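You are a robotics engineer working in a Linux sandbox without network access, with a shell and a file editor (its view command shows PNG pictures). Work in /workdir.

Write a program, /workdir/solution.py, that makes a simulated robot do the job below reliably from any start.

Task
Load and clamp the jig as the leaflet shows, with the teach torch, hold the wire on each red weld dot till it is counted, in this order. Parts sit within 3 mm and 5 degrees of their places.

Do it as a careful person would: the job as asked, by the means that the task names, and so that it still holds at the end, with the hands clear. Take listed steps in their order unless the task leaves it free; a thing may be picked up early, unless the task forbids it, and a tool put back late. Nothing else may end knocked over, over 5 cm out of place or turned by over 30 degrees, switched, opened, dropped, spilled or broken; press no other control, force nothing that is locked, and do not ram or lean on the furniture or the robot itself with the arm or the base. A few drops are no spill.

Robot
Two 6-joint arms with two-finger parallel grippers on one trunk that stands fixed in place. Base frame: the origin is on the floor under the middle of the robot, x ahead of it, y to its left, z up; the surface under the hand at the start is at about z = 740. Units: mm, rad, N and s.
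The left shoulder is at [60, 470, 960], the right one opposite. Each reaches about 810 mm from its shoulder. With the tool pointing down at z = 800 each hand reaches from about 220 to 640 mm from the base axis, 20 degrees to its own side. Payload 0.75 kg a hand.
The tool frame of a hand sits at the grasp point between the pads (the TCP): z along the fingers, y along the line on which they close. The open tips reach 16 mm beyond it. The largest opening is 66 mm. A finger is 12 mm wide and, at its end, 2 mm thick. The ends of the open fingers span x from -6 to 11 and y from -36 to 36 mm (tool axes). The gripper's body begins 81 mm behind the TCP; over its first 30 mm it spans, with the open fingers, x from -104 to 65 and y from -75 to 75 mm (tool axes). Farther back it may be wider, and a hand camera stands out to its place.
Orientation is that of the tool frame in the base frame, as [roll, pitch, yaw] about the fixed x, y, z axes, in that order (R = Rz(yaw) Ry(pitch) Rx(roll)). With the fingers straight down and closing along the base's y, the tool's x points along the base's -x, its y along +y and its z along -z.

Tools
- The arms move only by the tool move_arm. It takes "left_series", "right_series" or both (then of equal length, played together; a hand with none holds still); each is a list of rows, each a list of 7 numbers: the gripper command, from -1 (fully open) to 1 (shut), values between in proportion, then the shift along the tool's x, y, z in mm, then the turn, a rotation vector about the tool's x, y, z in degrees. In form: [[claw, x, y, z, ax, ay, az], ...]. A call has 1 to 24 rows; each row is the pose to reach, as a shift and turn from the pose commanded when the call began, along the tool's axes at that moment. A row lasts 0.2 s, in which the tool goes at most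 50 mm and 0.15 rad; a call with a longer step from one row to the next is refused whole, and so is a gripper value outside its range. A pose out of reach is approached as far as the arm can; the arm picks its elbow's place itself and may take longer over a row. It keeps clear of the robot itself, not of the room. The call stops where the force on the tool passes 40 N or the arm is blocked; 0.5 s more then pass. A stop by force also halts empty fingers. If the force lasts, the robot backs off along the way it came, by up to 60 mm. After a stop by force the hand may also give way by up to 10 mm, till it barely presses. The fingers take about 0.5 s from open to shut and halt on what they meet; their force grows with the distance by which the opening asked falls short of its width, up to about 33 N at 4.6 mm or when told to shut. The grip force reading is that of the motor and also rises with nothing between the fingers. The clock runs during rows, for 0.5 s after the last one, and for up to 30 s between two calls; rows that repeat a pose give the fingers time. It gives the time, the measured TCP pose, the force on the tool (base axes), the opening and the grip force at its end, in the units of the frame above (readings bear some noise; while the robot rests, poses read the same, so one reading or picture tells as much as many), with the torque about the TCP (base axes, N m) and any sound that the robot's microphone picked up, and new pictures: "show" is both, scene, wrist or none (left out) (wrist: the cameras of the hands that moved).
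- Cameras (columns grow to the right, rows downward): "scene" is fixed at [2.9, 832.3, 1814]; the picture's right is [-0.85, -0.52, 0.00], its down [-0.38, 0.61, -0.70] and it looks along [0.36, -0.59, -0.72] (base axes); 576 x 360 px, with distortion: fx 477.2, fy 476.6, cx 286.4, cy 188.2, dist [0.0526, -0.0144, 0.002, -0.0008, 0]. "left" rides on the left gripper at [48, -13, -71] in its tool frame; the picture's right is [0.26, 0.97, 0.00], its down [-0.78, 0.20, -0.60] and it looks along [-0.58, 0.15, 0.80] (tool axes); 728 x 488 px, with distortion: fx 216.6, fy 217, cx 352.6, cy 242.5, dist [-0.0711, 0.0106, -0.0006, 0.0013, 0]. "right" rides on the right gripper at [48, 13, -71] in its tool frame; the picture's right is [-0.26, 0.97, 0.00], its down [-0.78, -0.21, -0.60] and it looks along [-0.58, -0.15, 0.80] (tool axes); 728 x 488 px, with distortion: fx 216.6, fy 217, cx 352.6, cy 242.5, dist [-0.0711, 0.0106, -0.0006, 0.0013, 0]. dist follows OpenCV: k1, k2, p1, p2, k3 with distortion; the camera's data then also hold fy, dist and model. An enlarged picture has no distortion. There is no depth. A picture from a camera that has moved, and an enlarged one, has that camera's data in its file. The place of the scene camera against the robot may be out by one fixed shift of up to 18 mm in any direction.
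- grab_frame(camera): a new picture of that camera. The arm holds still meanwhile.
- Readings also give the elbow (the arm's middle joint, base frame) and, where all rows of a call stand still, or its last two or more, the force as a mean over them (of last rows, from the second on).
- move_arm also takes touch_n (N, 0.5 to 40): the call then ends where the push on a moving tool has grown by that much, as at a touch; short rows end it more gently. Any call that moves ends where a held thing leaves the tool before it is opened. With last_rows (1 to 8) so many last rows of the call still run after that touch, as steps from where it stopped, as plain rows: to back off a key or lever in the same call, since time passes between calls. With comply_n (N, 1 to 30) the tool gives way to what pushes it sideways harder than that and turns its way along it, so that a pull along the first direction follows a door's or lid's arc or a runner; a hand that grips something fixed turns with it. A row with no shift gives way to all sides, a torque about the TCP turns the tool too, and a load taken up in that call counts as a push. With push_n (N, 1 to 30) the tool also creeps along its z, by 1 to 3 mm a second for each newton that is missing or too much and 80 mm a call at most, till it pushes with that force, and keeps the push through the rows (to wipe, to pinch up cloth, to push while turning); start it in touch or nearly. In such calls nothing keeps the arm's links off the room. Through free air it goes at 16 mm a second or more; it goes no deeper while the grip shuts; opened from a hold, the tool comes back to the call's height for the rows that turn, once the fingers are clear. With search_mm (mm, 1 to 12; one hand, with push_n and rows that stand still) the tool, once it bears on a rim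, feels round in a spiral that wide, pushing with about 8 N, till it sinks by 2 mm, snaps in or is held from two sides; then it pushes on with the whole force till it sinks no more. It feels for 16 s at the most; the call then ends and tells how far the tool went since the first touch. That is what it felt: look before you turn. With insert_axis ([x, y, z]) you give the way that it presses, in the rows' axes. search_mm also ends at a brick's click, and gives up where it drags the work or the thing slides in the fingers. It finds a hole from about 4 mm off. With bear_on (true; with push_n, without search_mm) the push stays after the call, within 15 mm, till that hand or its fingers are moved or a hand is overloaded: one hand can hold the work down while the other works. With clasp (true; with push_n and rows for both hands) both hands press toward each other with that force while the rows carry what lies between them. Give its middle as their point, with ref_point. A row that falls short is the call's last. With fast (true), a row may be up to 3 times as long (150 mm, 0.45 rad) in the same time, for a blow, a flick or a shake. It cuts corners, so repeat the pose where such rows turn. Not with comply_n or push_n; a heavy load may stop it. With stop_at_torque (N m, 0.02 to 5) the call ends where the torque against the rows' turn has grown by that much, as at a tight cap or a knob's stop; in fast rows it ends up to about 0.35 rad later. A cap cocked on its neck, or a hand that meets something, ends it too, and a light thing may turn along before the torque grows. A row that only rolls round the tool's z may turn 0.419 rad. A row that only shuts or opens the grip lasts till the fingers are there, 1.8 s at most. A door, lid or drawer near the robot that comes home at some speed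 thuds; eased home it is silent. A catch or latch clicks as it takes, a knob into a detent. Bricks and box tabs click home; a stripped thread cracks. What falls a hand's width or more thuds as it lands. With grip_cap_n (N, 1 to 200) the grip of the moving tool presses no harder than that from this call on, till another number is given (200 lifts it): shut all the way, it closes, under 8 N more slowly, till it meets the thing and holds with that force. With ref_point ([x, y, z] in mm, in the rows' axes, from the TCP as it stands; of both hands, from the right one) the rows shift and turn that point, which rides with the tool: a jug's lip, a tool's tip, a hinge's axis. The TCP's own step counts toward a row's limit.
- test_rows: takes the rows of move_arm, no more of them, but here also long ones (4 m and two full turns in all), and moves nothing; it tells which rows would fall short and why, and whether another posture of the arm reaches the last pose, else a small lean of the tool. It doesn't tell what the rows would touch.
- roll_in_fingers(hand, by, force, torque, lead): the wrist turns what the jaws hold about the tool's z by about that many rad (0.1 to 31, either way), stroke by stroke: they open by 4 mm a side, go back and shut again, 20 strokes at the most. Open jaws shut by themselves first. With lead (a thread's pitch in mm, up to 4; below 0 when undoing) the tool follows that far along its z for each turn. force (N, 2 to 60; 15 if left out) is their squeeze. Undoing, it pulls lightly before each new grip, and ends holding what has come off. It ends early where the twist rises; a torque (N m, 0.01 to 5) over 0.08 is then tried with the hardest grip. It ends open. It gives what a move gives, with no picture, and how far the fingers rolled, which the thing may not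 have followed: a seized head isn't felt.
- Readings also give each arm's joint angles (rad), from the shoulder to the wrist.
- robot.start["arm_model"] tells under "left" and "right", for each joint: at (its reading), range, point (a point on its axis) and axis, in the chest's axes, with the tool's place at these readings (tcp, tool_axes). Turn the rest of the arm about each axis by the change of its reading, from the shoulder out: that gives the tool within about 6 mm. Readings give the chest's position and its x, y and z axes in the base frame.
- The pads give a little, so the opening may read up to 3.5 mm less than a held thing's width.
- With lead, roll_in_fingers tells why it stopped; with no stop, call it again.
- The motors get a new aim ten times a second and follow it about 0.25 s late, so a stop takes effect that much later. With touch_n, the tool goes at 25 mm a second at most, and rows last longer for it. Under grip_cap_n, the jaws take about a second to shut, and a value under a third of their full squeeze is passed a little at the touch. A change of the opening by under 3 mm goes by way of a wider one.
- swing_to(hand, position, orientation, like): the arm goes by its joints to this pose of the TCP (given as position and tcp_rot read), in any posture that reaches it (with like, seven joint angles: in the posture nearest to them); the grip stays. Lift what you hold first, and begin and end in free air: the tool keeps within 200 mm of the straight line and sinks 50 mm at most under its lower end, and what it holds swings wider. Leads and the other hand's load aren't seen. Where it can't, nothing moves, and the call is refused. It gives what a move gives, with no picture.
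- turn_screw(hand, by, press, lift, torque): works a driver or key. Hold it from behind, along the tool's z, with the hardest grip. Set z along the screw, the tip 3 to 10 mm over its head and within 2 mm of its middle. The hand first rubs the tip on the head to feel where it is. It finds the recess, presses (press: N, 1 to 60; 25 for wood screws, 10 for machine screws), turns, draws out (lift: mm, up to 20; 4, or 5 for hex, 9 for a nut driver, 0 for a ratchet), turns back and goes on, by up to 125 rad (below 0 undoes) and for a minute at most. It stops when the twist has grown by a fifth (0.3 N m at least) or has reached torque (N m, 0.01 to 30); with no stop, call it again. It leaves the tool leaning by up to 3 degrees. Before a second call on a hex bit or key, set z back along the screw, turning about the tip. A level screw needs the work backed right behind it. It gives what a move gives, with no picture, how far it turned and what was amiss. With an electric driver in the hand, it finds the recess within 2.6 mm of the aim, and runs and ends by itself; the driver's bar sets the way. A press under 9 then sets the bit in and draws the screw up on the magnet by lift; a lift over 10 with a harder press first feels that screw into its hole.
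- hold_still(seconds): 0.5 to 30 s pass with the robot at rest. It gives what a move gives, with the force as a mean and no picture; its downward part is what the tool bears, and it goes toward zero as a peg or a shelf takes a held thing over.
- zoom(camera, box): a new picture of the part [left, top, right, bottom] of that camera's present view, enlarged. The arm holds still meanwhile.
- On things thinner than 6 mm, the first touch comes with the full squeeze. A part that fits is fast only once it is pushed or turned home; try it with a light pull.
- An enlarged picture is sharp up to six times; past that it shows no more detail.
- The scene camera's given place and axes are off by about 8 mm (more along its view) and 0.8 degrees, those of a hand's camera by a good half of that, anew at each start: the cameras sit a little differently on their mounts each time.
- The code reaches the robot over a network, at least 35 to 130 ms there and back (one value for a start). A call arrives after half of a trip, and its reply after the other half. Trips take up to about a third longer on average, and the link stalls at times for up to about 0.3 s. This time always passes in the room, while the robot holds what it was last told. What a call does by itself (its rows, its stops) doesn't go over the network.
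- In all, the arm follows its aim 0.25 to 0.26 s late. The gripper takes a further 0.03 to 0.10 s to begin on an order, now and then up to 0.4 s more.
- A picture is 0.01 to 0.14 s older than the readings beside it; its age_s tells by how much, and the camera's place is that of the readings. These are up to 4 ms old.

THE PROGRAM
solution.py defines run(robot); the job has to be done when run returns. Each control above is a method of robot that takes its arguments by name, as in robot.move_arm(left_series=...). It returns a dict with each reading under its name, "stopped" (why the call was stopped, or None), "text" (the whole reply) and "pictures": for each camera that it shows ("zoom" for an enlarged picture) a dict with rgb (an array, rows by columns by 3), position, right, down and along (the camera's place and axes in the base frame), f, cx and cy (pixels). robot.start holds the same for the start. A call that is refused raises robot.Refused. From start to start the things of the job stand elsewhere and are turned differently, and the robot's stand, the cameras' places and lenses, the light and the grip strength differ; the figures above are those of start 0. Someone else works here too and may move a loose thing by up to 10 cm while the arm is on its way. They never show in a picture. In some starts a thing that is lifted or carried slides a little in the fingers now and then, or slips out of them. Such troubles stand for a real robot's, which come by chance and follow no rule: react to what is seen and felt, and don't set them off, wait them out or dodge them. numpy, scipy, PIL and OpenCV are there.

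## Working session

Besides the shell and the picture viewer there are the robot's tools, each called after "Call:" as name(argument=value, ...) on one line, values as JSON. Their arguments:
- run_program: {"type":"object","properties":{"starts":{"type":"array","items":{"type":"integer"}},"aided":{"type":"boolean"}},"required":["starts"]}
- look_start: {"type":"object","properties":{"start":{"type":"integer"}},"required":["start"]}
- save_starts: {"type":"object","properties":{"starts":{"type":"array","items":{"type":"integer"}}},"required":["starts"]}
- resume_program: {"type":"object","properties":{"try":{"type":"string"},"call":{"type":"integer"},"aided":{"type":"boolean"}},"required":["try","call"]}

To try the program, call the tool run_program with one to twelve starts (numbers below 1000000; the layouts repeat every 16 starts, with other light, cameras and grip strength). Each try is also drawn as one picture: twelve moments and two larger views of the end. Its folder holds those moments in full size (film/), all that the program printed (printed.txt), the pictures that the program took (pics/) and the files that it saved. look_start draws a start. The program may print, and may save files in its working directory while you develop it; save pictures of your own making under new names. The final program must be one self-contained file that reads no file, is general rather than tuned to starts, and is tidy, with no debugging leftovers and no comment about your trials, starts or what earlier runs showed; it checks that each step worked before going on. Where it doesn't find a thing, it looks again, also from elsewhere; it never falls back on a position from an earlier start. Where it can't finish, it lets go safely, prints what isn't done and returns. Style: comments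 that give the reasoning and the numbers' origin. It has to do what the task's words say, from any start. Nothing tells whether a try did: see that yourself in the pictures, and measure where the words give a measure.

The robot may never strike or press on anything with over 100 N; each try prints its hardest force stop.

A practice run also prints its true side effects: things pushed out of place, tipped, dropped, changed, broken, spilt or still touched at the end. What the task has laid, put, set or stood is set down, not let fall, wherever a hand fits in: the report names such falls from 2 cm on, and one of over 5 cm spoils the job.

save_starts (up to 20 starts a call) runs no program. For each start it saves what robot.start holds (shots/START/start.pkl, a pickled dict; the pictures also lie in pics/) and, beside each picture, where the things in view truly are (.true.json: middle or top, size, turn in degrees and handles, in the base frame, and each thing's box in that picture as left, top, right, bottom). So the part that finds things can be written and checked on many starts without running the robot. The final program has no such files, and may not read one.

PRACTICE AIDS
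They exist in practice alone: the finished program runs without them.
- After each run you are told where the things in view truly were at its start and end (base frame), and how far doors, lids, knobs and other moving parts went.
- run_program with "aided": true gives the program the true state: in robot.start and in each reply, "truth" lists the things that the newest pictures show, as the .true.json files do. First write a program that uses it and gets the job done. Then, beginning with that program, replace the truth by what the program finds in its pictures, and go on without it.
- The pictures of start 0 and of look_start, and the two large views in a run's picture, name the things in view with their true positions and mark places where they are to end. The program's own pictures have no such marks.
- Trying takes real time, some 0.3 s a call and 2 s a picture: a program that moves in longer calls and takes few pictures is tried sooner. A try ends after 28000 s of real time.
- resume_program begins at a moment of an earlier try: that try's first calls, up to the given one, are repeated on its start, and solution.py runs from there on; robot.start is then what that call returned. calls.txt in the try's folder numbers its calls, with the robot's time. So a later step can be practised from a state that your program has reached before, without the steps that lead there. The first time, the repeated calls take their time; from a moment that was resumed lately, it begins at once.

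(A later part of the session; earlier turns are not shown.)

```bash
cd /workdir; cat src/p1*.py src/p2*.py
```

```text
"""Load and clamp the weld jig, then teach its four weld dots with the torch.

The leaflet's order is: two rails, three cross tubes (marked ones at the ends, marks up),
three pins, four bushes, four clamps. The teach unit adds: wire on the dot, nozzle down, 1 s.

The arms' readings are degrees off, but the fits are half a millimetre. So all work is done in
the jig's frame: each hand picture is matched to a model of the jig, which calibrates the arm
as it goes, and each part is measured before it is gripped and again in the fingers.

Units are mm and degrees. A pose is a 4 x 4 matrix. The jig's frame has its origin on the floor
under the middle of the plate, x away from the robot, y along the rails.
"""
import copy
import itertools

import cv2
import numpy as np
from scipy.optimize import least_squares
from scipy.spatial import ConvexHull
from scipy.spatial.transform import Rotation


# ------------------------------------------------------------------ poses and solids

def shift(x=0.0, y=0.0, z=0.0):
    """A pose, or an array of poses for arrays of numbers; so with turn."""
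    T = np.zeros(np.broadcast(x, y, z).shape + (4, 4)) + np.eye(4)
    T[..., 0, 3], T[..., 1, 3], T[..., 2, 3] = x, y, z
    return T


def turn(axis, degrees):
    i, j = {'x': (1, 2), 'y': (2, 0), 'z': (0, 1)}[axis]
    T = np.zeros(np.shape(degrees) + (4, 4)) + np.eye(4)
    T[..., i, i] = T[..., j, j] = np.cos(np.radians(degrees))
    T[..., j, i] = np.sin(np.radians(degrees))
    T[..., i, j] = -T[..., j, i]
    return T


inverse = np.linalg.inv


def carry(T, points):
    return np.asarray(points, float) @ T[:3, :3].T + T[:3, 3]


def to_pose(step):
    """The pose of six numbers: a shift, then a rotation vector."""
    T = shift(*step[:3])
    T[:3, :3] = cv2.Rodrigues(np.radians(np.array(step[3:], float)))[0]
    return T


def to_step(T):
    return np.r_[T[:3, 3], Rotation.from_matrix(T[:3, :3]).as_rotvec(degrees=True)]


def length(v):
    return np.linalg.norm(v, axis=-1)


def unit(v):
    return v / (length(v)[..., None] + 1e-12)


def heading(v):
    return np.degrees(np.arctan2(v[..., 1], v[..., 0]))


def tilt(v):
    """The angle of a unit vector from straight up."""
    return np.degrees(np.arccos(np.clip(v[..., 2], -1, 1)))


def combinations(*values):
    """One array for each list of values, which together run through all their combinations."""
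    return np.array(np.meshgrid(*values, indexing='ij'), float).reshape(len(values), -1)


# A tone weighs red, green and blue so that a material stands above what is around it.
# Bare metal mirrors its surroundings and has no tone: any change of colour may be its edge.
METAL = (0, 0, 0)
BRASS = (0.6, 0.6, -1.2)
DARK = (-0.8, -0.5, -0.2)
BLUE = (-0.8, -0.3, 1.1)
RED = (0.9, -1.3, 0.3)
SLATE = (-1.0, -0.2, 0.7)
PALE = (-0.2, 0.3, 0.9)


class Solid:
    """A convex body: an obstacle, a thing that hides others and, given a tone, an outline.

    An outline is an array of samples along edges, each of five vectors: the point, the edge's
    direction, the normals of the two faces that meet there, and the tone.
    """

    def __init__(self, corners, tone=None, spacing=5.0):
        corners = np.array(corners, float)
        hull = ConvexHull(corners)
        self.planes = np.unique(hull.equations.round(5) + 0.0, axis=0)
        samples = []
        for i, k in itertools.product(range(len(hull.simplices)), range(3)):
            j = hull.neighbors[i, k]
            one, other = hull.equations[[i, j], :3]
            if i < j and one @ other < 0.9999:
                a, b = corners[np.delete(hull.simplices[i], k)]
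                n = max(1, round(length(b - a) / spacing))
                samples += [(a + (b - a) * (s + 0.5) / n, unit(b - a), one, other, tone or METAL)
                            for s in range(n)]
        samples = np.array(samples, float)
        self.outline = samples if tone else samples[:0]
        points = np.r_[corners, samples[:, 0]]
        self.points = points[np.unique(points // (0.8 * spacing), axis=0, return_index=True)[1]]
        self.low, self.high = corners.min(0), corners.max(0)

    def moved(self, T):
        new = copy.copy(self)
        new.points, new.planes = carry(T, self.points), self.planes @ inverse(T)
        new.low, new.high = new.points.min(0), new.points.max(0)
        if len(self.outline):
            new.outline = carry_outline(T, self.outline)
        return new

    def distance(self, points):
        """Signed; too small beside corners, which errs on the safe side."""
        return (points @ self.planes[:, :3].T + self.planes[:, 3]).max(-1)

    def hides(self, points, eye):
        """Which points lie behind the body. It is shrunk a little so as not to hide itself."""
        rate = (points - eye) @ self.planes[:, :3].T + 1e-9
        cross = -(self.planes @ (*eye, 1) + 0.25) / rate
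        return np.where(rate < 0, cross, 0).max(1, initial=0) < np.where(rate > 0, cross, 1).min(1, initial=1)


def moved(solids, T):
    return [solid.moved(T) for solid in solids]


def bounds(solids):
    return np.array([[solid.low, solid.high] for solid in solids]).reshape(-1, 2, 3).transpose(1, 0, 2)


def clearance(ones, others, enough=20.0):
    """The least gap between two sets of solids, or `enough` if it is wider."""
    lows, highs = bounds(others)
    for one in ones:
        for i in np.flatnonzero(np.maximum(lows - one.high, one.low - highs).max(1) < max(enough, 0)):
            enough = min(enough, one.distance(others[i].points).min(),
                         others[i].distance(one.points).min())
    return enough


def carry_outline(T, outline):
    out = outline.copy()
    out[:, :4] = outline[:, :4] @ T[:3, :3].T
    out[:, 0] += T[:3, 3]
    return out


def outline_of(solids, marks=()):
    return np.concatenate([solid.outline for solid in solids] + list(marks))


def box(xs, ys, zs, tone=None, spacing=5.0):
    return Solid(combinations(xs, ys, zs).T, tone, spacing)


def circle(n):
    angles = np.arange(n) * 2 * np.pi / n
    return np.c_[np.cos(angles), np.sin(angles), np.zeros(n)]


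def turned(profile, tone=None):
    """A body of revolution about z, from (radius, z) pairs."""
    return Solid(np.concatenate([circle(20) * r + (0, 0, z) for r, z in profile]), tone, 2.5)


def mark(points, outward, tone):
    """The outline of a patch in a level face. Both normals point up and a hair outward."""
    outward = points * 0 + outward
    up = outward * 0.01 + (0, 0, 1)
    return np.stack([points, np.cross((0, 0, 1), outward), up, up, points * 0 + tone], 1)


def ring(centre, radius, tone):
    outward = circle(max(16, int(3 * radius)))
    return mark(outward * radius + centre, outward, tone)


# ------------------------------------------------------------------ the bench and its parts
# All sizes were measured from calibrated close-up pictures.

TABLE, PLATE, FRAME = 740.0, 756.0, 781.0  # heights of the bench, the plate and the loaded frame
QUADRANTS = [(-1, 1), (-1, -1), (1, 1), (1, -1)]


def brass_stop(across_y, face, behind, middle, span, quadrant):
    """A stop 0.6 mm off a part's side, whose upper 8 mm slope back by 4 mm to lead the part in."""
    profile = [(0, 0), (0, 5.5), (4.1, 13.6), (8.8, 13.6), (8.8, 0)]
    corners = np.array([(face + behind * depth, middle + end * span / 2, PLATE + height)
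                        for depth, height in profile for end in (-1, 1)])
    return Solid(corners[:, [1, 0, 2] if across_y else [0, 1, 2]] * (*quadrant, 1), BRASS)


STOPS = [brass_stop(*stop, quadrant) for quadrant in QUADRANTS for stop in [
    (False, 70.6, 1, 110, 22), (False, 44.4, -1, 82, 16), (True, 130.6, 1, 57.5, 18),
    (True, 130.6, 1, 31, 12), (True, 104.4, -1, 31, 12), (True, 13.1, 1, 31, 12)]]
BENCH_TOP = box((-228, 480), (-690, 690), (700, TABLE), spacing=200)
JIG_PLATE = box((-121.1, 121.1), (-174, 174), (TABLE, PLATE), DARK, 8)
CLAMP_BASES = [solid for x, y in QUADRANTS for solid in (
    box((x * 85, x * 111.2), (y * 24.6, y * 59.4), (PLATE, 761.5), PALE),
    box((x * 88, x * 108), (y * 31, y * 53), (761.5, 800)))]
TEACH_UNIT = box((368, 455), (-316, -89), (TABLE, 900), spacing=15)
FIXED = [BENCH_TOP, JIG_PLATE, *STOPS, *CLAMP_BASES, TEACH_UNIT,
         box((-164, 144), (-252, -217), (TABLE, 780), SLATE, 8),  # the empty peg rack
         box((-15, 115), (-375, -315), (TABLE, 745)),  # the torch's rest, and its two forks
         *[box((x - 4, x + 4), (-373, -317), (745, 862)) for x in (5, 100)]]
BOLTS = [(x * 107.9, y * 161.8, PLATE + 1) for x, y in QUADRANTS]
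JIG_OUTLINE = outline_of(FIXED, [*[ring((45 * k - 10, -234.5, 780), 6, DARK) for k in range(-3, 4)],
                                 *[ring((0, y, PLATE), 5, DARK) for y in (-117.5, 0, 117.5)],
                                 *[ring(bolt, 6.4, PALE) for bolt in BOLTS]])


class Kind:
    """The shape of a movable thing.

    Its `spins` are the turns that leave it the same. Its `rests` are the poses in which it stays
    on the level z = 0, the upright one first.
    """

    def __init__(self, name, solids, marks=(), spins=(shift(),), rests=()):
        self.name, self.solids, self.spins = name, solids, np.array(spins)
        self.outline = outline_of(solids, marks)
        self.points = np.concatenate([solid.points for solid in solids])
        self.low, self.high = self.points.min(0), self.points.max(0)
        self.corners = combinations(*zip(self.low, self.high)).T
        self.rests = [shift(z=-carry(T, self.points)[:, 2].min()) @ T for T in rests]


def patch(middle, half_x, half_y, tone):
    """The outline of a level rectangle."""
    xs, ys = np.arange(2 - half_x, half_x - 1, 2.5), np.arange(1.5 - half_y, half_y - 1, 1.5)
    return np.concatenate([part for side in (-1, 1) for part in (
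        mark(combinations(xs, [side * half_y], [0]).T + middle, (0, side, 0), tone),
        mark(combinations([side * half_x], ys, [0]).T + middle, (side, 0, 0), tone))])


def bar_kind(name, half, holes, marks=()):
    """A 25 mm square tube. Its frame lies at its middle, x along it, z through its holes."""
    section = [(a * y, b * z) for y, z in ((12.5, 10.5), (10.5, 12.5)) for a, b in QUADRANTS]
    body = Solid([(x, y, z) for x in (-half, half) for y, z in section], METAL, 3)
    rolls = turn('x', [0, 90, 180, 270])
    faces = [carry_outline(roll, patch((0, 0, 12.5), half, 10.5, PALE)) for roll in rolls]
    faces += [carry_outline(roll, ring((x, 0, 12.5), radius, DARK)) for roll in rolls[::2] for x, radius in holes]
    spins = [turn('z', yaw) @ turn('x', roll) for roll in ([0] if marks else [0, 180]) for yaw in (0, 180)]
    return Kind(name, [body], [*faces, *marks], spins, [*rolls, *turn('y', [-90, 90])])


def peg_kind(name, head, stem, marks, lying):
    """Its frame lies under its head, z up its axis. It stands, lies, or stands on its head."""
    return Kind(name, [head, stem], marks, turn('z', np.arange(0, 360, 12)), turn('y', [0, lying, 180]))


DOT = 40.5  # from the middle of a marked tube
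RAIL = bar_kind('rail', 130, [(-82, 6.3), (82, 6.3)])
PLAIN = bar_kind('plain tube', 44.5, [(0, 5.3)])
MARKED = bar_kind('marked tube', 44.5, [(0, 5.3)], [ring((x, 0, 12.5), 3.5, RED) for x in (-DOT, DOT)]
                  + [patch((x, 0, 12.5), 1, 9, RED) for x in (-33, 33)])
PIN = peg_kind('pin', turned([(8, 0), (10, 2), (10, 19), (8, 21)], BLUE),
               turned([(3.5, -37), (5, -34), (5, 0)], METAL), [ring((0, 0, 21), 8, PALE)], 82)
BUSH = peg_kind('bush', turned([(9, 0), (10, 1.2), (10, 11.6), (9.6, 12)], METAL),
                turned([(4.7, -24), (6, -22), (6, 0)], METAL),
                [ring((0, 0, 11.8), 9.9, PALE), ring((0, 0, 12), 3.8, METAL)], 80)
BARS, PEGS = (RAIL, MARKED, PLAIN), (PIN, BUSH)

# The parts' places in the leaflet's order, far ones first so that no hand reaches over a part.
SLOTS = [*[(RAIL, shift(x, 0, PLATE + 12.5) @ turn('z', 90)) for x in (57.5, -57.5)],
         *[(kind, shift(0, y, PLATE + 12.5)) for kind, y in ((MARKED, 117.5), (PLAIN, 0), (MARKED, -117.5))],
         *[(PIN, shift(0, y, FRAME)) for y in (117.5, 0, -117.5)],
         *[(BUSH, shift(x, y, FRAME)) for y in (82, -82) for x in (57.5, -57.5)]]

# The leaflet is a board that leans back, behind the jig. Its frame lies at the middle of its foot.
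LEAFLET = Kind('leaflet', [
    Solid([(x + thick, y, z) for x, z in ((0, 3), (146, 265)) for thick in (0, 2) for y in (-210, 210)], PALE, 12),
    Solid([(x, y, z) for x, z in ((5, 0), (150, 260), (195, 0)) for y in (-208, 208)], spacing=20)])

# A clamp's lever is one rigid L. Its frame lies at the pivot, x along the bar; when shut, z is up.
LEVER = Kind('clamp', [
    *moved([turned([(8.25, 27), (8.25, 65.4)], RED), box((-4, 4), (-6, 6), (0, 27))], turn('y', -7)),
    box((-6, 47), (-6, 6), (-5, 6)), turned([(6.5, -11), (6.5, -5), (4, 9)]).moved(shift(x=40.5))])
LEVER_OPEN = 100


def lever_pose(quadrant, angle):
    x, y = quadrant
    return shift(98 * x, 42 * y, 792) @ turn('z', 90 + 90 * x) @ turn('y', -angle)


# The torch's frame lies in its handle, x toward the cable. The wire's z points back up the nozzle.
TORCH_AT_REST = shift(40, -345, 858)
WIRE = shift(-153.5, 0, -99) @ turn('y', 30)
TORCH = Kind('torch', [
    Solid([(15 + end * x, a * y, b * z) for x, y, z in ((60, 8, 9), (54, 14, 9), (54, 8, 15))
           for end in (-1, 1) for a, b in QUADRANTS], BLUE, 3),
    Solid([(x, y, z) for x in (-61, -46) for y, z, _ in circle(6) * 12.2], BRASS, 2),
    turned([(11.6, 75), (6.4, 103.5)], DARK).moved(turn('y', 90)),
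    *moved([turned([(6.6, 13.5), (8.9, 30.5), (8.9, 59.5)], RED), turned([(9.3, 59.5), (9.3, 66)], DARK),
            turned([(1, 0), (1, 14)])], WIRE),
    Solid([(x, y, z) for y in (-6, 6) for x, z in (
        (-61, 6), (-61, -6), (-86, 3), (-108, -12), (-126, -39), (-115, -45))])])


class Thing:
    """A movable thing where it is believed to be. `done` marks one that sits in its place."""

    def __init__(self, kind, pose):
        self.kind, self.done = kind, False
        self.put(pose)

    def put(self, pose):
        self.pose, self.place = pose, pose[:3, 3]
        self.solids = moved(self.kind.solids, pose)


# The hand, in the tool's frame. A finger's y counts from half the opening.
FINGER_TIPS = np.array([3.5, 0, 16])
FINGER = Solid([(x, y, z) for z, xs, ys in [
    (16.3, (-1.5, 8.4), (0, 1.8)), (-25, (-16, 17), (4, 19.6)), (-55, (-26, 32), (5, 26)),
    (-81, (-26, 30), (5, 26))] for x in xs for y in ys])
FINGER_END = Solid([(x, y, z) for z, xs, ys in [
    (16.8, (-1.5, 8.44), (0.08, 1.84)), (-25, (-15.95, 16.95), (3.96, 19.63))]
    for x in xs for y in ys], DARK, 1.5)
HAND_BODY = [box((-22, 22), (-77, 77), (-111, -81), spacing=10),  # the fingers' slide
             box((-32, 32), (-32, 32), (-235, -111), spacing=15),
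             box((-112, -32), (-25, 25), (-135, -88), spacing=10),  # a bracket
             box((22, 68), (-26, 26), (-110, -73), spacing=10)]  # the camera


def finger_pair(finger, opening):
    return [finger.moved(np.diag([1, side, 1, 1]) @ shift(y=opening / 2)) for side in (-1, 1)]


def hand_solids(opening):
    return finger_pair(FINGER, opening) + HAND_BODY
```

```bash
cd /workdir; cat src/p3*.py src/p4*.py
```

```text
# ------------------------------------------------------------------ pictures

def sample(image, pixels):
    x, y = np.moveaxis(np.array(pixels, np.float32, ndmin=3), 2, 0)
    values = cv2.remap(image, x, y, cv2.INTER_LINEAR, borderMode=cv2.BORDER_REPLICATE)
    return values.reshape(pixels.shape[:-1] + image.shape[2:])


class View:
    """A picture, its camera's pose, and the solids of the hand that stand in its way."""

    def __init__(self, picture):
        self.rgb = np.asarray(picture['rgb'], np.float32)
        self.size = np.array(self.rgb.shape[1::-1])
        self.focal = np.array([picture['f'], picture.get('fy', picture['f'])])
        self.middle = np.array([picture['cx'], picture['cy']]) - 0.5  # given from the pixel's corner
        self.dist = np.array(picture.get('dist', np.zeros(5)), float)
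        self.pose = shift(*picture['position'])
        axes = np.array([picture['right'], picture['down'], picture['along']]).T
        self.pose[:3, :3] = Rotation.from_matrix(axes).as_matrix()
        self.hand, self.gradients = [], {}

    @property
    def eye(self):
        return self.pose[:3, 3]

    def project(self, points):
        seen = carry(inverse(self.pose), points)
        x, y = (np.clip(seen[..., k] / np.maximum(seen[..., 2], 1e-3), -9, 9) for k in (0, 1))
        k1, k2, p1, p2, k3 = self.dist
        r2 = x * x + y * y
        gain = 1 + r2 * (k1 + r2 * (k2 + r2 * k3))
        bent = np.stack([x * gain + 2 * p1 * x * y + p2 * (r2 + 2 * x * x),
                         y * gain + 2 * p2 * x * y + p1 * (r2 + 2 * y * y)], -1)
        return bent * self.focal + self.middle

    def rays(self, pixels):
        flat = ((np.array(pixels, float) - self.middle) / self.focal).reshape(-1, 1, 2)
        flat = cv2.undistortPointsIter(flat, np.eye(3), self.dist, None, None, (3, 40, 1e-7))
        return unit(np.c_[flat[:, 0], np.ones(len(flat))]) @ self.pose[:3, :3].T

    def on_level(self, pixels, z):
        rays = self.rays(pixels)
        return self.eye + rays * ((z - self.eye[2]) / np.minimum(rays[:, 2], -1e-3))[:, None]

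    def frames(self, points):
        pixels = self.project(points)
        return ((pixels > 3) & (pixels < self.size - 4)).all(-1)

    def shows(self, points, solids):
        shown, solids = self.frames(points), self.hand + solids
        lows, highs = bounds(solids)
        # Only a sight line through the sphere about a solid needs a closer look.
        offsets, radii = (lows + highs) / 2 - self.eye, length(highs - lows) / 2
        near = (offsets @ unit(points - self.eye).T) ** 2 > (length(offsets) ** 2 - radii ** 2)[:, None]
        for i in np.flatnonzero(near.any(1)):
            doubtful = shown & near[i]
            shown[doubtful] = ~solids[i].hides(points[doubtful], self.eye)
        return shown

    def contour(self, outline, solids):
        """The samples that this camera sees as a silhouette or as a ring, about 2 px apart."""
        sight = unit(self.eye - outline[:, 0])
        one, other = (outline[:, 2] * sight).sum(1), (outline[:, 3] * sight).sum(1)
        lit = (outline[:, 4] != PALE).any(1) | (outline[:, 2, 2] > 0.6)  # metal is pale only from above
        outline = outline[(one * other < 0) | ((one == other) & (one > 0.15) & lit)]
        outline = outline[self.shows(outline[:, 0], solids)]
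        cells = (self.project(outline[:, 0]) / 2).astype(int)
        return outline[np.unique(cells, axis=0, return_index=True)[1]]

    def linearise(self, contour, about):
        """Pixels, outward normals, and how the pixels move with a step of the frame `about`."""
        points = contour[:, 0]
        pixels = self.project(points)
        slope = np.stack([self.project(points + e * 0.01) - pixels for e in np.eye(3)], -1) * 100
        normals = unit(np.einsum('nij,nj->ni', slope, contour[:, 1]))[:, ::-1] * (1, -1)
        outward = np.einsum('nij,nj->ni', slope, contour[:, 2] + contour[:, 3])
        flat = (contour[:, 2] == contour[:, 3]).all(1)
        outward[flat] = np.einsum('nij,nj->ni', slope, np.cross(contour[:, 1], contour[:, 2]))[flat]
        normals *= np.sign((normals * outward).sum(1))[:, None]
        axes, arms = about[:3, :3].T, points - about[:3, 3]
        motion = [arms * 0 + a for a in axes] + [np.radians(np.cross(a, arms)) for a in axes]
        return pixels, normals, slope @ np.stack(motion, -1)

    def support(self, pixels, normals, tones, blur):
        """From -1 to 1: whether edges run as these normals say. Grain and clutter give 0 on average."""
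        if blur not in self.gradients:
            smooth = cv2.GaussianBlur(self.rgb, (0, 0), blur) * 1.25 * np.hypot(blur, 1)  # a step's height
            self.gradients[blur] = [cv2.Sobel(smooth.astype(np.float32), -1, k, 1 - k, ksize=1) for k in (1, 0)]
        right, down = (sample(gradient, pixels) for gradient in self.gradients[blur])
        (x, y), tones = np.float32(normals.T[..., None]), np.float32(tones)
        across = np.maximum(edge_strength(-right * x - down * y, tones), 0) ** 2
        along = edge_strength(right * y - down * x, tones) ** 2
        return (across - along) / (across + along + 14 ** 2)


def edge_strength(fall, tones):
    """How strongly a fall of colour, from inside to outside, speaks for an edge of these tones."""
    change = 1.2 * np.einsum('...i,...i', fall, fall) - 0.3 * fall.sum(-1) ** 2  # glints have no hue
    return np.where(tones.any(-1), np.einsum('...i,...i', fall, tones), np.sqrt(abs(change)))


class Match:
    """A fitted step, what the picture says of it, and how well the picture's edges support it."""

    def __init__(self, step=np.zeros(6), contour=np.zeros((0, 5, 3)), support=(), information=np.zeros((6, 6))):
        self.step, self.contour, self.support, self.information = step, contour, support, information
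        weights = sample_weights(contour)
        self.share = weights @ support / (weights.sum() + 1)
        # Even a wrong outline can be pushed about till a third of it is supported.
        self.evidence = np.sum(support - 0.4 * weights) if len(contour) else -np.inf


def sample_weights(contour):
    """Bare metal often mirrors its background so well that its edge does not show."""
    return np.where(contour[:, 4].any(1), 1, 0.4)


def search(view, contour, about, spread, trials):
    """The step of `about` that lays a contour best on edges: a grid over 3 sigma of `spread`."""
    stride = 1 + len(contour) // 110
    pixels, normals, motion = view.linearise(contour[::stride], about)
    root = np.linalg.cholesky(spread)
    _, sizes, ways = np.linalg.svd((motion @ root).reshape(-1, 6) / np.sqrt(len(pixels)), full_matrices=False)
    pitch = 1.25
    while np.prod(2 * np.round(3 * sizes / pitch) + 1) > trials:
        pitch *= 1.25
    counts = np.round(3 * sizes / pitch).astype(int)
    grid = combinations(*[np.arange(-n, n + 1) * 3 / max(n, 1) for n in counts]).T
    steps = grid @ ways @ root.T
    places = pixels + (steps @ motion.reshape(-1, 6).T).reshape(len(steps), -1, 2)
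    scores = view.support(places, normals, contour[::stride, 4], 0.6 * pitch).mean(1) - 0.004 * (grid ** 2).sum(1)
    return steps[scores.argmax()], pitch


def match(view, outline, own, others, about, spread, rough=False):
    """Fit an outline to the picture by a step of the frame `about`, of covariance `spread`.

    The solids `own` move with the outline, `others` stay; both may hide parts of it.
    """
    def contour_at(step):
        T = about @ to_pose(step) @ inverse(about)
        seen = view.contour(carry_outline(T, outline), moved(own, T) + others)
        return carry_outline(inverse(T), seen)

    contour = contour_at(np.zeros(6))
    if len(contour) < 8:
        return Match()
    step, pitch = search(view, contour, about, spread, 600 if rough else 4000)
    prior = np.linalg.inv(spread)
    for k, reach in enumerate([2 + 1.5 * pitch, 2 + pitch, 3, 2.5, 2, 2, 2][:4 if rough else 7]):
        if k in (0, 3) and not rough:
            contour = contour_at(step)
            if len(contour) < 8:
                return Match()
        frame = about @ to_pose(step)
        pixels, normals, motion = view.linearise(carry_outline(frame @ inverse(about), contour), frame)
        across = np.arange(-reach - 1, reach + 1.01, 0.25)
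        colours = sample(view.rgb, pixels[:, None] + across[:, None] * normals[:, None])
        strength = np.maximum(edge_strength(colours[:, :-6] - colours[:, 6:], contour[:, 4:]), 0)
        peak = (strength[:, 1:-1] >= strength[:, :-2]) & (strength[:, 1:-1] > strength[:, 2:])
        strength, across = strength[:, 1:-1], across[4:-4]
        best = (strength * peak * np.exp(-(across / reach) ** 2)).argmax(1)
        top = (strength * peak)[np.arange(len(best)), best]
        crest = np.maximum(strength - 0.75 * top[:, None], 1e-9) * (abs(across - across[best, None]) < 1.1)
        miss = crest @ across / crest.sum(1)
        # Grain is about 4 grey levels; a clear edge is good to 0.6 px; far misses are other things.
        weight = top ** 2 / (top ** 2 + 12 ** 2) / (1 + (miss / (0.3 * reach)) ** 2) ** 2 / 0.6 ** 2
        slope = np.einsum('ni,nij->nj', normals, motion)
        information = slope.T * weight @ slope
        change = np.linalg.solve(information + prior, slope.T * weight @ miss - prior @ step)
        step = to_step(to_pose(step) @ to_pose(change))
    # The models are true to 0.3 mm.
    slack = 0.3 * length(slope[:, :3])
    support = view.support(pixels + normals * np.clip(miss, -slack, slack)[:, None], normals, contour[:, 4], 0.75)
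    return Match(step, contour, support, information)


def blobs(mask, least):
    _, _, stats, centres = cv2.connectedComponentsWithStats(mask.astype(np.uint8))
    return centres[1:][stats[1:, cv2.CC_STAT_AREA] >= least]


def brass_blobs(view):
    """Brass lacks blue far more than the bench's wood does, and has more green than the red grips."""
    red, green, blue = np.moveaxis(view.rgb, 2, 0)
    return blobs(((green - blue) / (green + blue + 20) > 0.27) & (green > 0.55 * red), 5)


def from_above(view, z, xs, ys):
    """The picture laid on the level z: rows run along x, columns along y."""
    points = combinations(xs, ys, [z]).T
    return sample(view.rgb, view.project(points).reshape(len(xs), len(ys), 2)), points


def jig_guesses(view):
    """Places in the robot's frame at which the picture shows the stops' pattern, best first."""
    xs, ys = np.arange(100, 900, 2.0), np.arange(-700, 700, 2.0)
    _, green, blue = np.moveaxis(from_above(view, PLATE + 7, xs, ys)[0], 2, 0)
    pattern = np.zeros((101, 161), np.float32)
    for stop in STOPS:
        (i, j), (k, l) = np.round([stop.low[:2] / 2, stop.high[:2] / 2]).astype(int) + (50, 80)
        pattern[i:k + 1, j:l + 1] = 1
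    score = cv2.matchTemplate((green - blue) / (green + blue + 20),
                              cv2.GaussianBlur(pattern, (0, 0), 1.5), cv2.TM_CCOEFF_NORMED)
    return [shift(xs[i + 50], ys[j + 80]) for i, j in peaks(score, 15, 0.15)[:3]]


def peaks(score, apart, least):
    """The cells of a map's local maxima, highest first."""
    highest = cv2.dilate(score, np.ones((2 * apart + 1,) * 2, np.uint8))
    cells = np.argwhere((score == highest) & (score > least))
    return cells[np.argsort(-score[tuple(cells.T)])]


def align_with_stops(view):
    """Correct a camera's pose that is degrees off: each two blobs vote for a turn onto two stops."""
    stops, pixels = np.array([stop.points.mean(0) for stop in STOPS]), brass_blobs(view)
    if len(pixels) < 8:
        return False
    seen, known, ranges = view.rays(pixels), unit(stops - view.eye), length(stops - view.eye)
    pairs = np.argwhere(seen @ known.T > np.cos(np.radians(10)))
    if len(pairs) < 8:
        return False
    drawn = pairs[np.random.default_rng(0).integers(len(pairs), size=(2, 60000))]
    a, b = seen[drawn[..., 0]], known[drawn[..., 1]]
    alike = np.flatnonzero(abs(length(a[0] - a[1]) - length(b[0] - b[1])) < 0.08 * length(b[0] - b[1]))

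    def axes(rays):
        middle, across = unit(rays[0] + rays[1]), unit(rays[0] - rays[1])
        return np.stack([middle, across, np.cross(middle, across)], -1)[alike[:3000]]

    cosines = seen @ axes(a) @ axes(b).transpose(0, 2, 1) @ known.T
    misses = np.sqrt(np.maximum(2 - 2 * cosines.max(1), 0)) * ranges
    best = np.maximum(1 - misses / 8, 0).sum(1).argmax()
    hit = misses[best] < 7
    if hit.sum() < 8:
        return False
    before, pixels = view.pose, pixels[cosines[best].argmax(0)[hit]]

    def residuals(step):
        view.pose = before @ to_pose(step)
        return np.r_[(view.project(stops[hit]) - pixels).ravel(), step[:3] / 10]

    residuals(least_squares(residuals, np.zeros(6), loss='soft_l1', x_scale=[5] * 3 + [1] * 3).x)
    return True


def sigmas(*values):
    return np.diag(np.square(values, dtype=float))


def locate_camera(view, others, spread):
    """Fit a camera to the jig. Gives the match, its step now being the camera's own, or None."""
    before = view.pose
    for rough in (False, True):
        view.pose = before
        # A grid search is sure up to about a degree; beyond that the blobs come first.
        if align_with_stops(view) if rough else spread.diagonal()[3:].max() < 1:
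            fit = match(view, JIG_OUTLINE, FIXED, others, view.pose,
                        sigmas(3, 3, 3, 0.6, 0.6, 0.4) if rough else spread)
            if fit.share > 0.5 and len(fit.contour) > 70:
                view.pose = view.pose @ inverse(to_pose(fit.step))
                fit.step = to_step(inverse(before) @ view.pose)
                return fit
    view.pose = before
    return None


def measure(view, kind, pose, others, about, spread, rough=False):
    """Fit a thing that is thought to be at a pose. The match's `pose` is where it is seen."""
    fit = match(view, carry_outline(pose, kind.outline), moved(kind.solids, pose), others, about, spread, rough)
    fit.pose, fit.contour = about @ to_pose(fit.step) @ inverse(about) @ pose, carry_outline(inverse(pose), fit.contour)
    return fit


# ------------------------------------------------------------------ recognising parts

SURE = 0.55  # the share of support that shows a part; a wrong outline gets about a third
# Pale things that are no parts; the last are the plate's bolts and label, and the rack's screws.
DECOYS = [TEACH_UNIT, *CLAMP_BASES, *[turned([(7, 0), (7, 4)]).moved(shift(*bolt)) for bolt in BOLTS],
          box((-118, -88), (62, 150), (PLATE, PLATE + 1), spacing=20),
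          *[box((x - 7, x + 7), (-242, -227), (TABLE, TABLE + 7)) for x in (-175, 155)]]


def rested(kind, pose):
    """The nearest pose in which a part rests on the bench or on the plate."""
    rest = max(kind.rests, key=lambda rest: rest[2, :3] @ pose[2, :3])
    level = PLATE if JIG_PLATE.distance(np.r_[pose[:2, 3], TABLE + 8]) < 0 else TABLE
    return shift(*pose[:2, 3], level) @ turn('z', heading((pose @ inverse(rest))[:3, 0])) @ rest


def levelled(kind, pose):
    """A peg looks the same however it is spun. When it leans, its y is kept level."""
    if kind in PEGS and 10 < tilt(pose[:3, 2]) < 170:
        return shift(*pose[:3, 3]) @ turn('z', heading(pose[:3, 2])) @ turn('y', tilt(pose[:3, 2]))
    return pose


def distance_between(kind, one, other):
    """How far a part's ends are apart in two poses; for a bar, those of its top face."""
    ends = [(0, 0, 0), (0, 0, kind.high[2])] if kind in PEGS else [kind.high * (x, 0, 1) for x in (-1, 1)]
    return min(length(carry(one @ spin, ends) - carry(other, ends)).max() for spin in kind.spins)


def colour_votes(view, kind):
    """From -1 to 1 for each pixel: whether it has the colour of this kind of part's top.

    The wood's red is the measure of the light. A pin's blue passes its red by 0.65 of that or more,
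    the rack's by 0.25. Steel seen from above is a grey of 0.9 or more, all else of less than 0.75.
    """
    red, _, blue = np.moveaxis(view.rgb, 2, 0)
    light = np.median(np.r_[red[(blue < 0.8 * red) & (blue > 0.3 * red) & (red > 60)], 160])
    excess = (blue - red) / light - 0.45 if kind is PIN else (1.5 * view.rgb.min(2) - 0.5 * view.rgb.max(2)) / light - 0.75
    return np.float32(np.clip(excess / 0.12, -1, 1))


def colour_map(view, kind, known):
    """The votes in 2 mm cells at the height of a bar's top, with 0 for all that is hidden or known."""
    votes, covered = colour_votes(view, kind), np.zeros(view.rgb.shape[:2], np.uint8)
    for solid in view.hand + known + DECOYS:
        ahead = solid.points[unit(solid.points - view.eye) @ view.pose[:3, 2] > 0.3]
        if len(ahead):
            cv2.fillConvexPoly(covered, cv2.convexHull(np.int32(view.project(ahead).round())), 1)
    votes[cv2.dilate(covered, np.ones((3, 3))) > 0] = 0
    points = combinations(np.arange(-250, 320, 2), np.arange(-640, 640, 2), [TABLE + 25]).T.reshape(285, 640, 3)
    return sample(votes, view.project(points)) * (view.frames(points) & (tilt(unit(view.eye - points)) < 66)), points


def contrast(votes, inside, *outsides):
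    """For each cell, from -1 to 1, how far the votes are for the area inside and against the others."""
    kernel = 0.65 * inside / inside.sum() - 0.35 * np.mean([outside / outside.sum() for outside in outsides], 0)
    scores = cv2.filter2D(votes, -1, np.float32(kernel), borderType=cv2.BORDER_CONSTANT)
    scores[:22] = 0  # the pale floor shows beside the front edge of the bench
    return scores


def peg_suspects(view, kind, known):
    """Points on the sight lines of patches like a peg's head, or like the glint along a fallen bush."""
    votes, points = colour_map(view, kind, known)
    x, y = np.mgrid[-24:25:2, -24:25:2]
    radius = np.hypot(x, y)
    scores = [contrast(votes, radius < 9, abs(radius - 19) < 4)]
    for way in circle(16)[:8] if kind is BUSH else []:
        across = abs(y * way[0] - x * way[1])
        scores.append(contrast(votes, (across < 3) & (radius < 14), (across > 9) & (radius < 20), radius > 22) - 0.2)
    return [points[[i], j] for i, j in peaks(np.max(scores, 0), 9, 0.42)[:8]]


def bar_suspects(view, kind, known):
    """The ends of strips of a bar's size: pale inside, and not so beside them or beyond their ends."""
    votes, points = colour_map(view, kind, known)
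    half, ways, scores = kind.high[0], circle(90)[:45], []
    x, y = np.mgrid[-half // 2 - 13:half // 2 + 14, -half // 2 - 13:half // 2 + 14] * 2
    for way in ways:
        along, across = abs(x * way[0] + y * way[1]) - half, abs(y * way[0] - x * way[1])
        scores.append(contrast(votes, (along < 0) & (across < 11), (along < 0) & (abs(across - 19) < 4),
                               (abs(along - 14) < 6) & (across < 10)))
    best = np.argmax(scores, 0)
    return [points[i, j] + np.outer((-half, half), ways[best[i, j]])
            for i, j in peaks(np.max(scores, 0), 10, 0.5 if kind is RAIL else 0.6)[:6]]


def peg_poses(kind, eye, ends):
    """Poses with the coloured patch on this sight line: first in every rest, then propped up."""
    upright, lying, inverted = kind.rests

    def on_line(rest, yaw, level):
        pose = shift(z=level) @ turn('z', yaw) @ rest
        anchor = carry(pose, (0, 0, 11 if kind is PIN or rest is upright else -3))
        return shift(*eye + (ends[0] - eye) * (eye - anchor)[2] / (eye - ends[0])[2] - anchor) @ pose

    ways = [(upright, 0), (inverted, 0)] + [(lying, yaw) for yaw in range(0, 360, 15)]
    poses = [on_line(*way, level) for way in ways for level in (TABLE, PLATE, PLATE + 12, FRAME)]
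    yield [pose for pose in poses if abs(rested(kind, pose) - pose).max() < 1] or poses[:2]
    yield poses + [on_line(shift(z=-carry(turn('y', lean), kind.points)[:, 2].min()) @ turn('y', lean), yaw, level)
                   for lean in (25, 50, 115) for yaw in range(0, 360, 30) for level in (TABLE, PLATE)]


def bar_poses(kind, eye, ends):
    """Poses with the top's ends on these sight lines: on the bench, then propped up, then also rolled."""
    def on_lines(levels, roll):
        a, b = eye + (ends - eye) * ((eye[2] - 25 - np.array(levels)) / (eye - ends)[:, 2])[:, None]
        top = shift(*(a + b) / 2) @ turn('z', heading(b - a)) @ turn('y', tilt(unit(b - a)) - 90)
        return top @ turn('x', roll) @ shift(z=-12.5)

    yield on_lines((TABLE, TABLE), 0) @ shift(*combinations((-14, 0, 14), (-10, 0, 10)))
    for rolls in ([0], [-25, 25]):
        yield [on_lines(levels, roll) for levels in TABLE + combinations(*[range(0, 61, 15)] * 2).T for roll in rolls]


def best_fit(view, kind, poses, others):
    """The best match of a part that lies within a centimetre or so of one of these poses."""
    size = np.degrees(1 / np.maximum(length(kind.corners[:, None] * (1 - np.eye(3))).max(0), 25))  # per mm

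    def on_level(pose, rough):
        return measure(view, kind, pose, others, shift(*pose[:3, 3]), sigmas(3.5, 3.5, 2, 0.6, 0.6, 2.5 * size[2]), rough)

    ranked = sorted((on_level(pose, True) for pose in poses), key=lambda fit: -fit.evidence)
    best = max((on_level(fit.pose, False) for fit in ranked[:4]), key=lambda fit: fit.evidence)
    # It may lie askew; and which face of a bar is up shows only in the holes and marks.
    for roll in (0, 90, 180, 270) if kind in BARS else [0]:
        pose = best.pose @ turn('x', roll)
        fit = measure(view, kind, pose, others, pose, sigmas(3, 3, 3, *3 * size) / (9 if roll else 1))
        if fit.evidence > best.evidence + 3 + (0 if roll else 0.15 * abs(best.evidence)):
            best = fit
    best.pose = levelled(kind, best.pose)
    return best


def settled(view, kind, pose, rest):
    """A picture tells a part's distance only to a twentieth; its resting on something tells it better."""
    middle = kind.solids[0].high * (0, 0, kind in PEGS)
    sight = carry(pose, middle) - view.eye
    stretch = (carry(rest, middle) - view.eye)[2] / sight[2] - 1
    rest = shift(*carry(pose, middle) + sight * stretch - carry(rest, middle)) @ rest
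    likely = abs(stretch) < 0.025 + 4 / length(sight) and distance_between(kind, shift(*sight * stretch) @ pose, rest) < 4
    return rest if likely else pose


def could_be_rail(view, pose, others):
    """Whether what looks like a tube may go on: beyond an end is neither bare bench nor another thing."""
    votes = colour_votes(view, RAIL)
    for end in (-1, 1):
        strip = carry(pose, combinations(end * np.arange(58, 150, 5), (-7, 7), [11]).T)
        bare = view.shows(strip, others) & (sample(votes, view.project(strip)) < -0.5)
        if bare.sum() < 6 and min(solid.distance(strip).min() for solid in others) > -3:
            return True
    return False


def is_whole(view, kind, fit, others):
    """Whether a match is of a whole part, and not of a piece of some other thing."""
    if fit.share < SURE or len(fit.contour) < 20:
        return False
    body = kind.solids[0].moved(fit.pose)
    shown = view.shows(body.points[body.points[:, 2] > body.points[:, 2].mean()], others).mean()
    if kind in PEGS:
        return shown > 0.6
    beyond = fit.contour[:, 0, 0] / (kind.high[0] - 0.5)
    ends = [np.mean(fit.support[end]) for end in (beyond > 1, beyond < -1) if end.sum() > 3]
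    if kind is not RAIL and (len(ends) < 2 or could_be_rail(view, fit.pose, others)):
        return False
    return shown > 0.6 and min(ends, default=0) > 0.4


def identify(view, kinds, ends, others, thorough):
    """The part of one of these kinds that a suspect is, or None. Propped-up ones take long to try."""
    found = []
    for poses in (peg_poses if kinds[0] in PEGS else bar_poses)(kinds[0], view.eye, ends):
        found += [(best_fit(view, kind, poses, others), kind) for kind in kinds]
        # Marks down, a marked tube looks like the plain one: that has the first claim.
        fit, kind = max(found, key=lambda pair: pair[0].evidence + 3 * (pair[1] is PLAIN))
        if fit.share > 0.75 or not thorough:
            break
    identify.fit=fit
    pose = settled(view, kind, fit.pose, rested(kind, fit.pose))
    return Thing(kind, pose) if is_whole(view, kind, fit, others) else None


def is_gone(view, part, others):
    """Whether the place of a part's top is in plain view and lacks its colour."""
    body = part.solids[0]
    top = body.points[body.points[:, 2] > body.high[2] - 3]
    top = 0.7 * top + 0.3 * top.mean(0)
    near = length(part.place - view.eye) < 320 and tilt(unit(view.eye - part.place)) < 50
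    return near and view.shows(top, others).all() and sample(colour_votes(view, part.kind), view.project(top)).max() < -0.5
```

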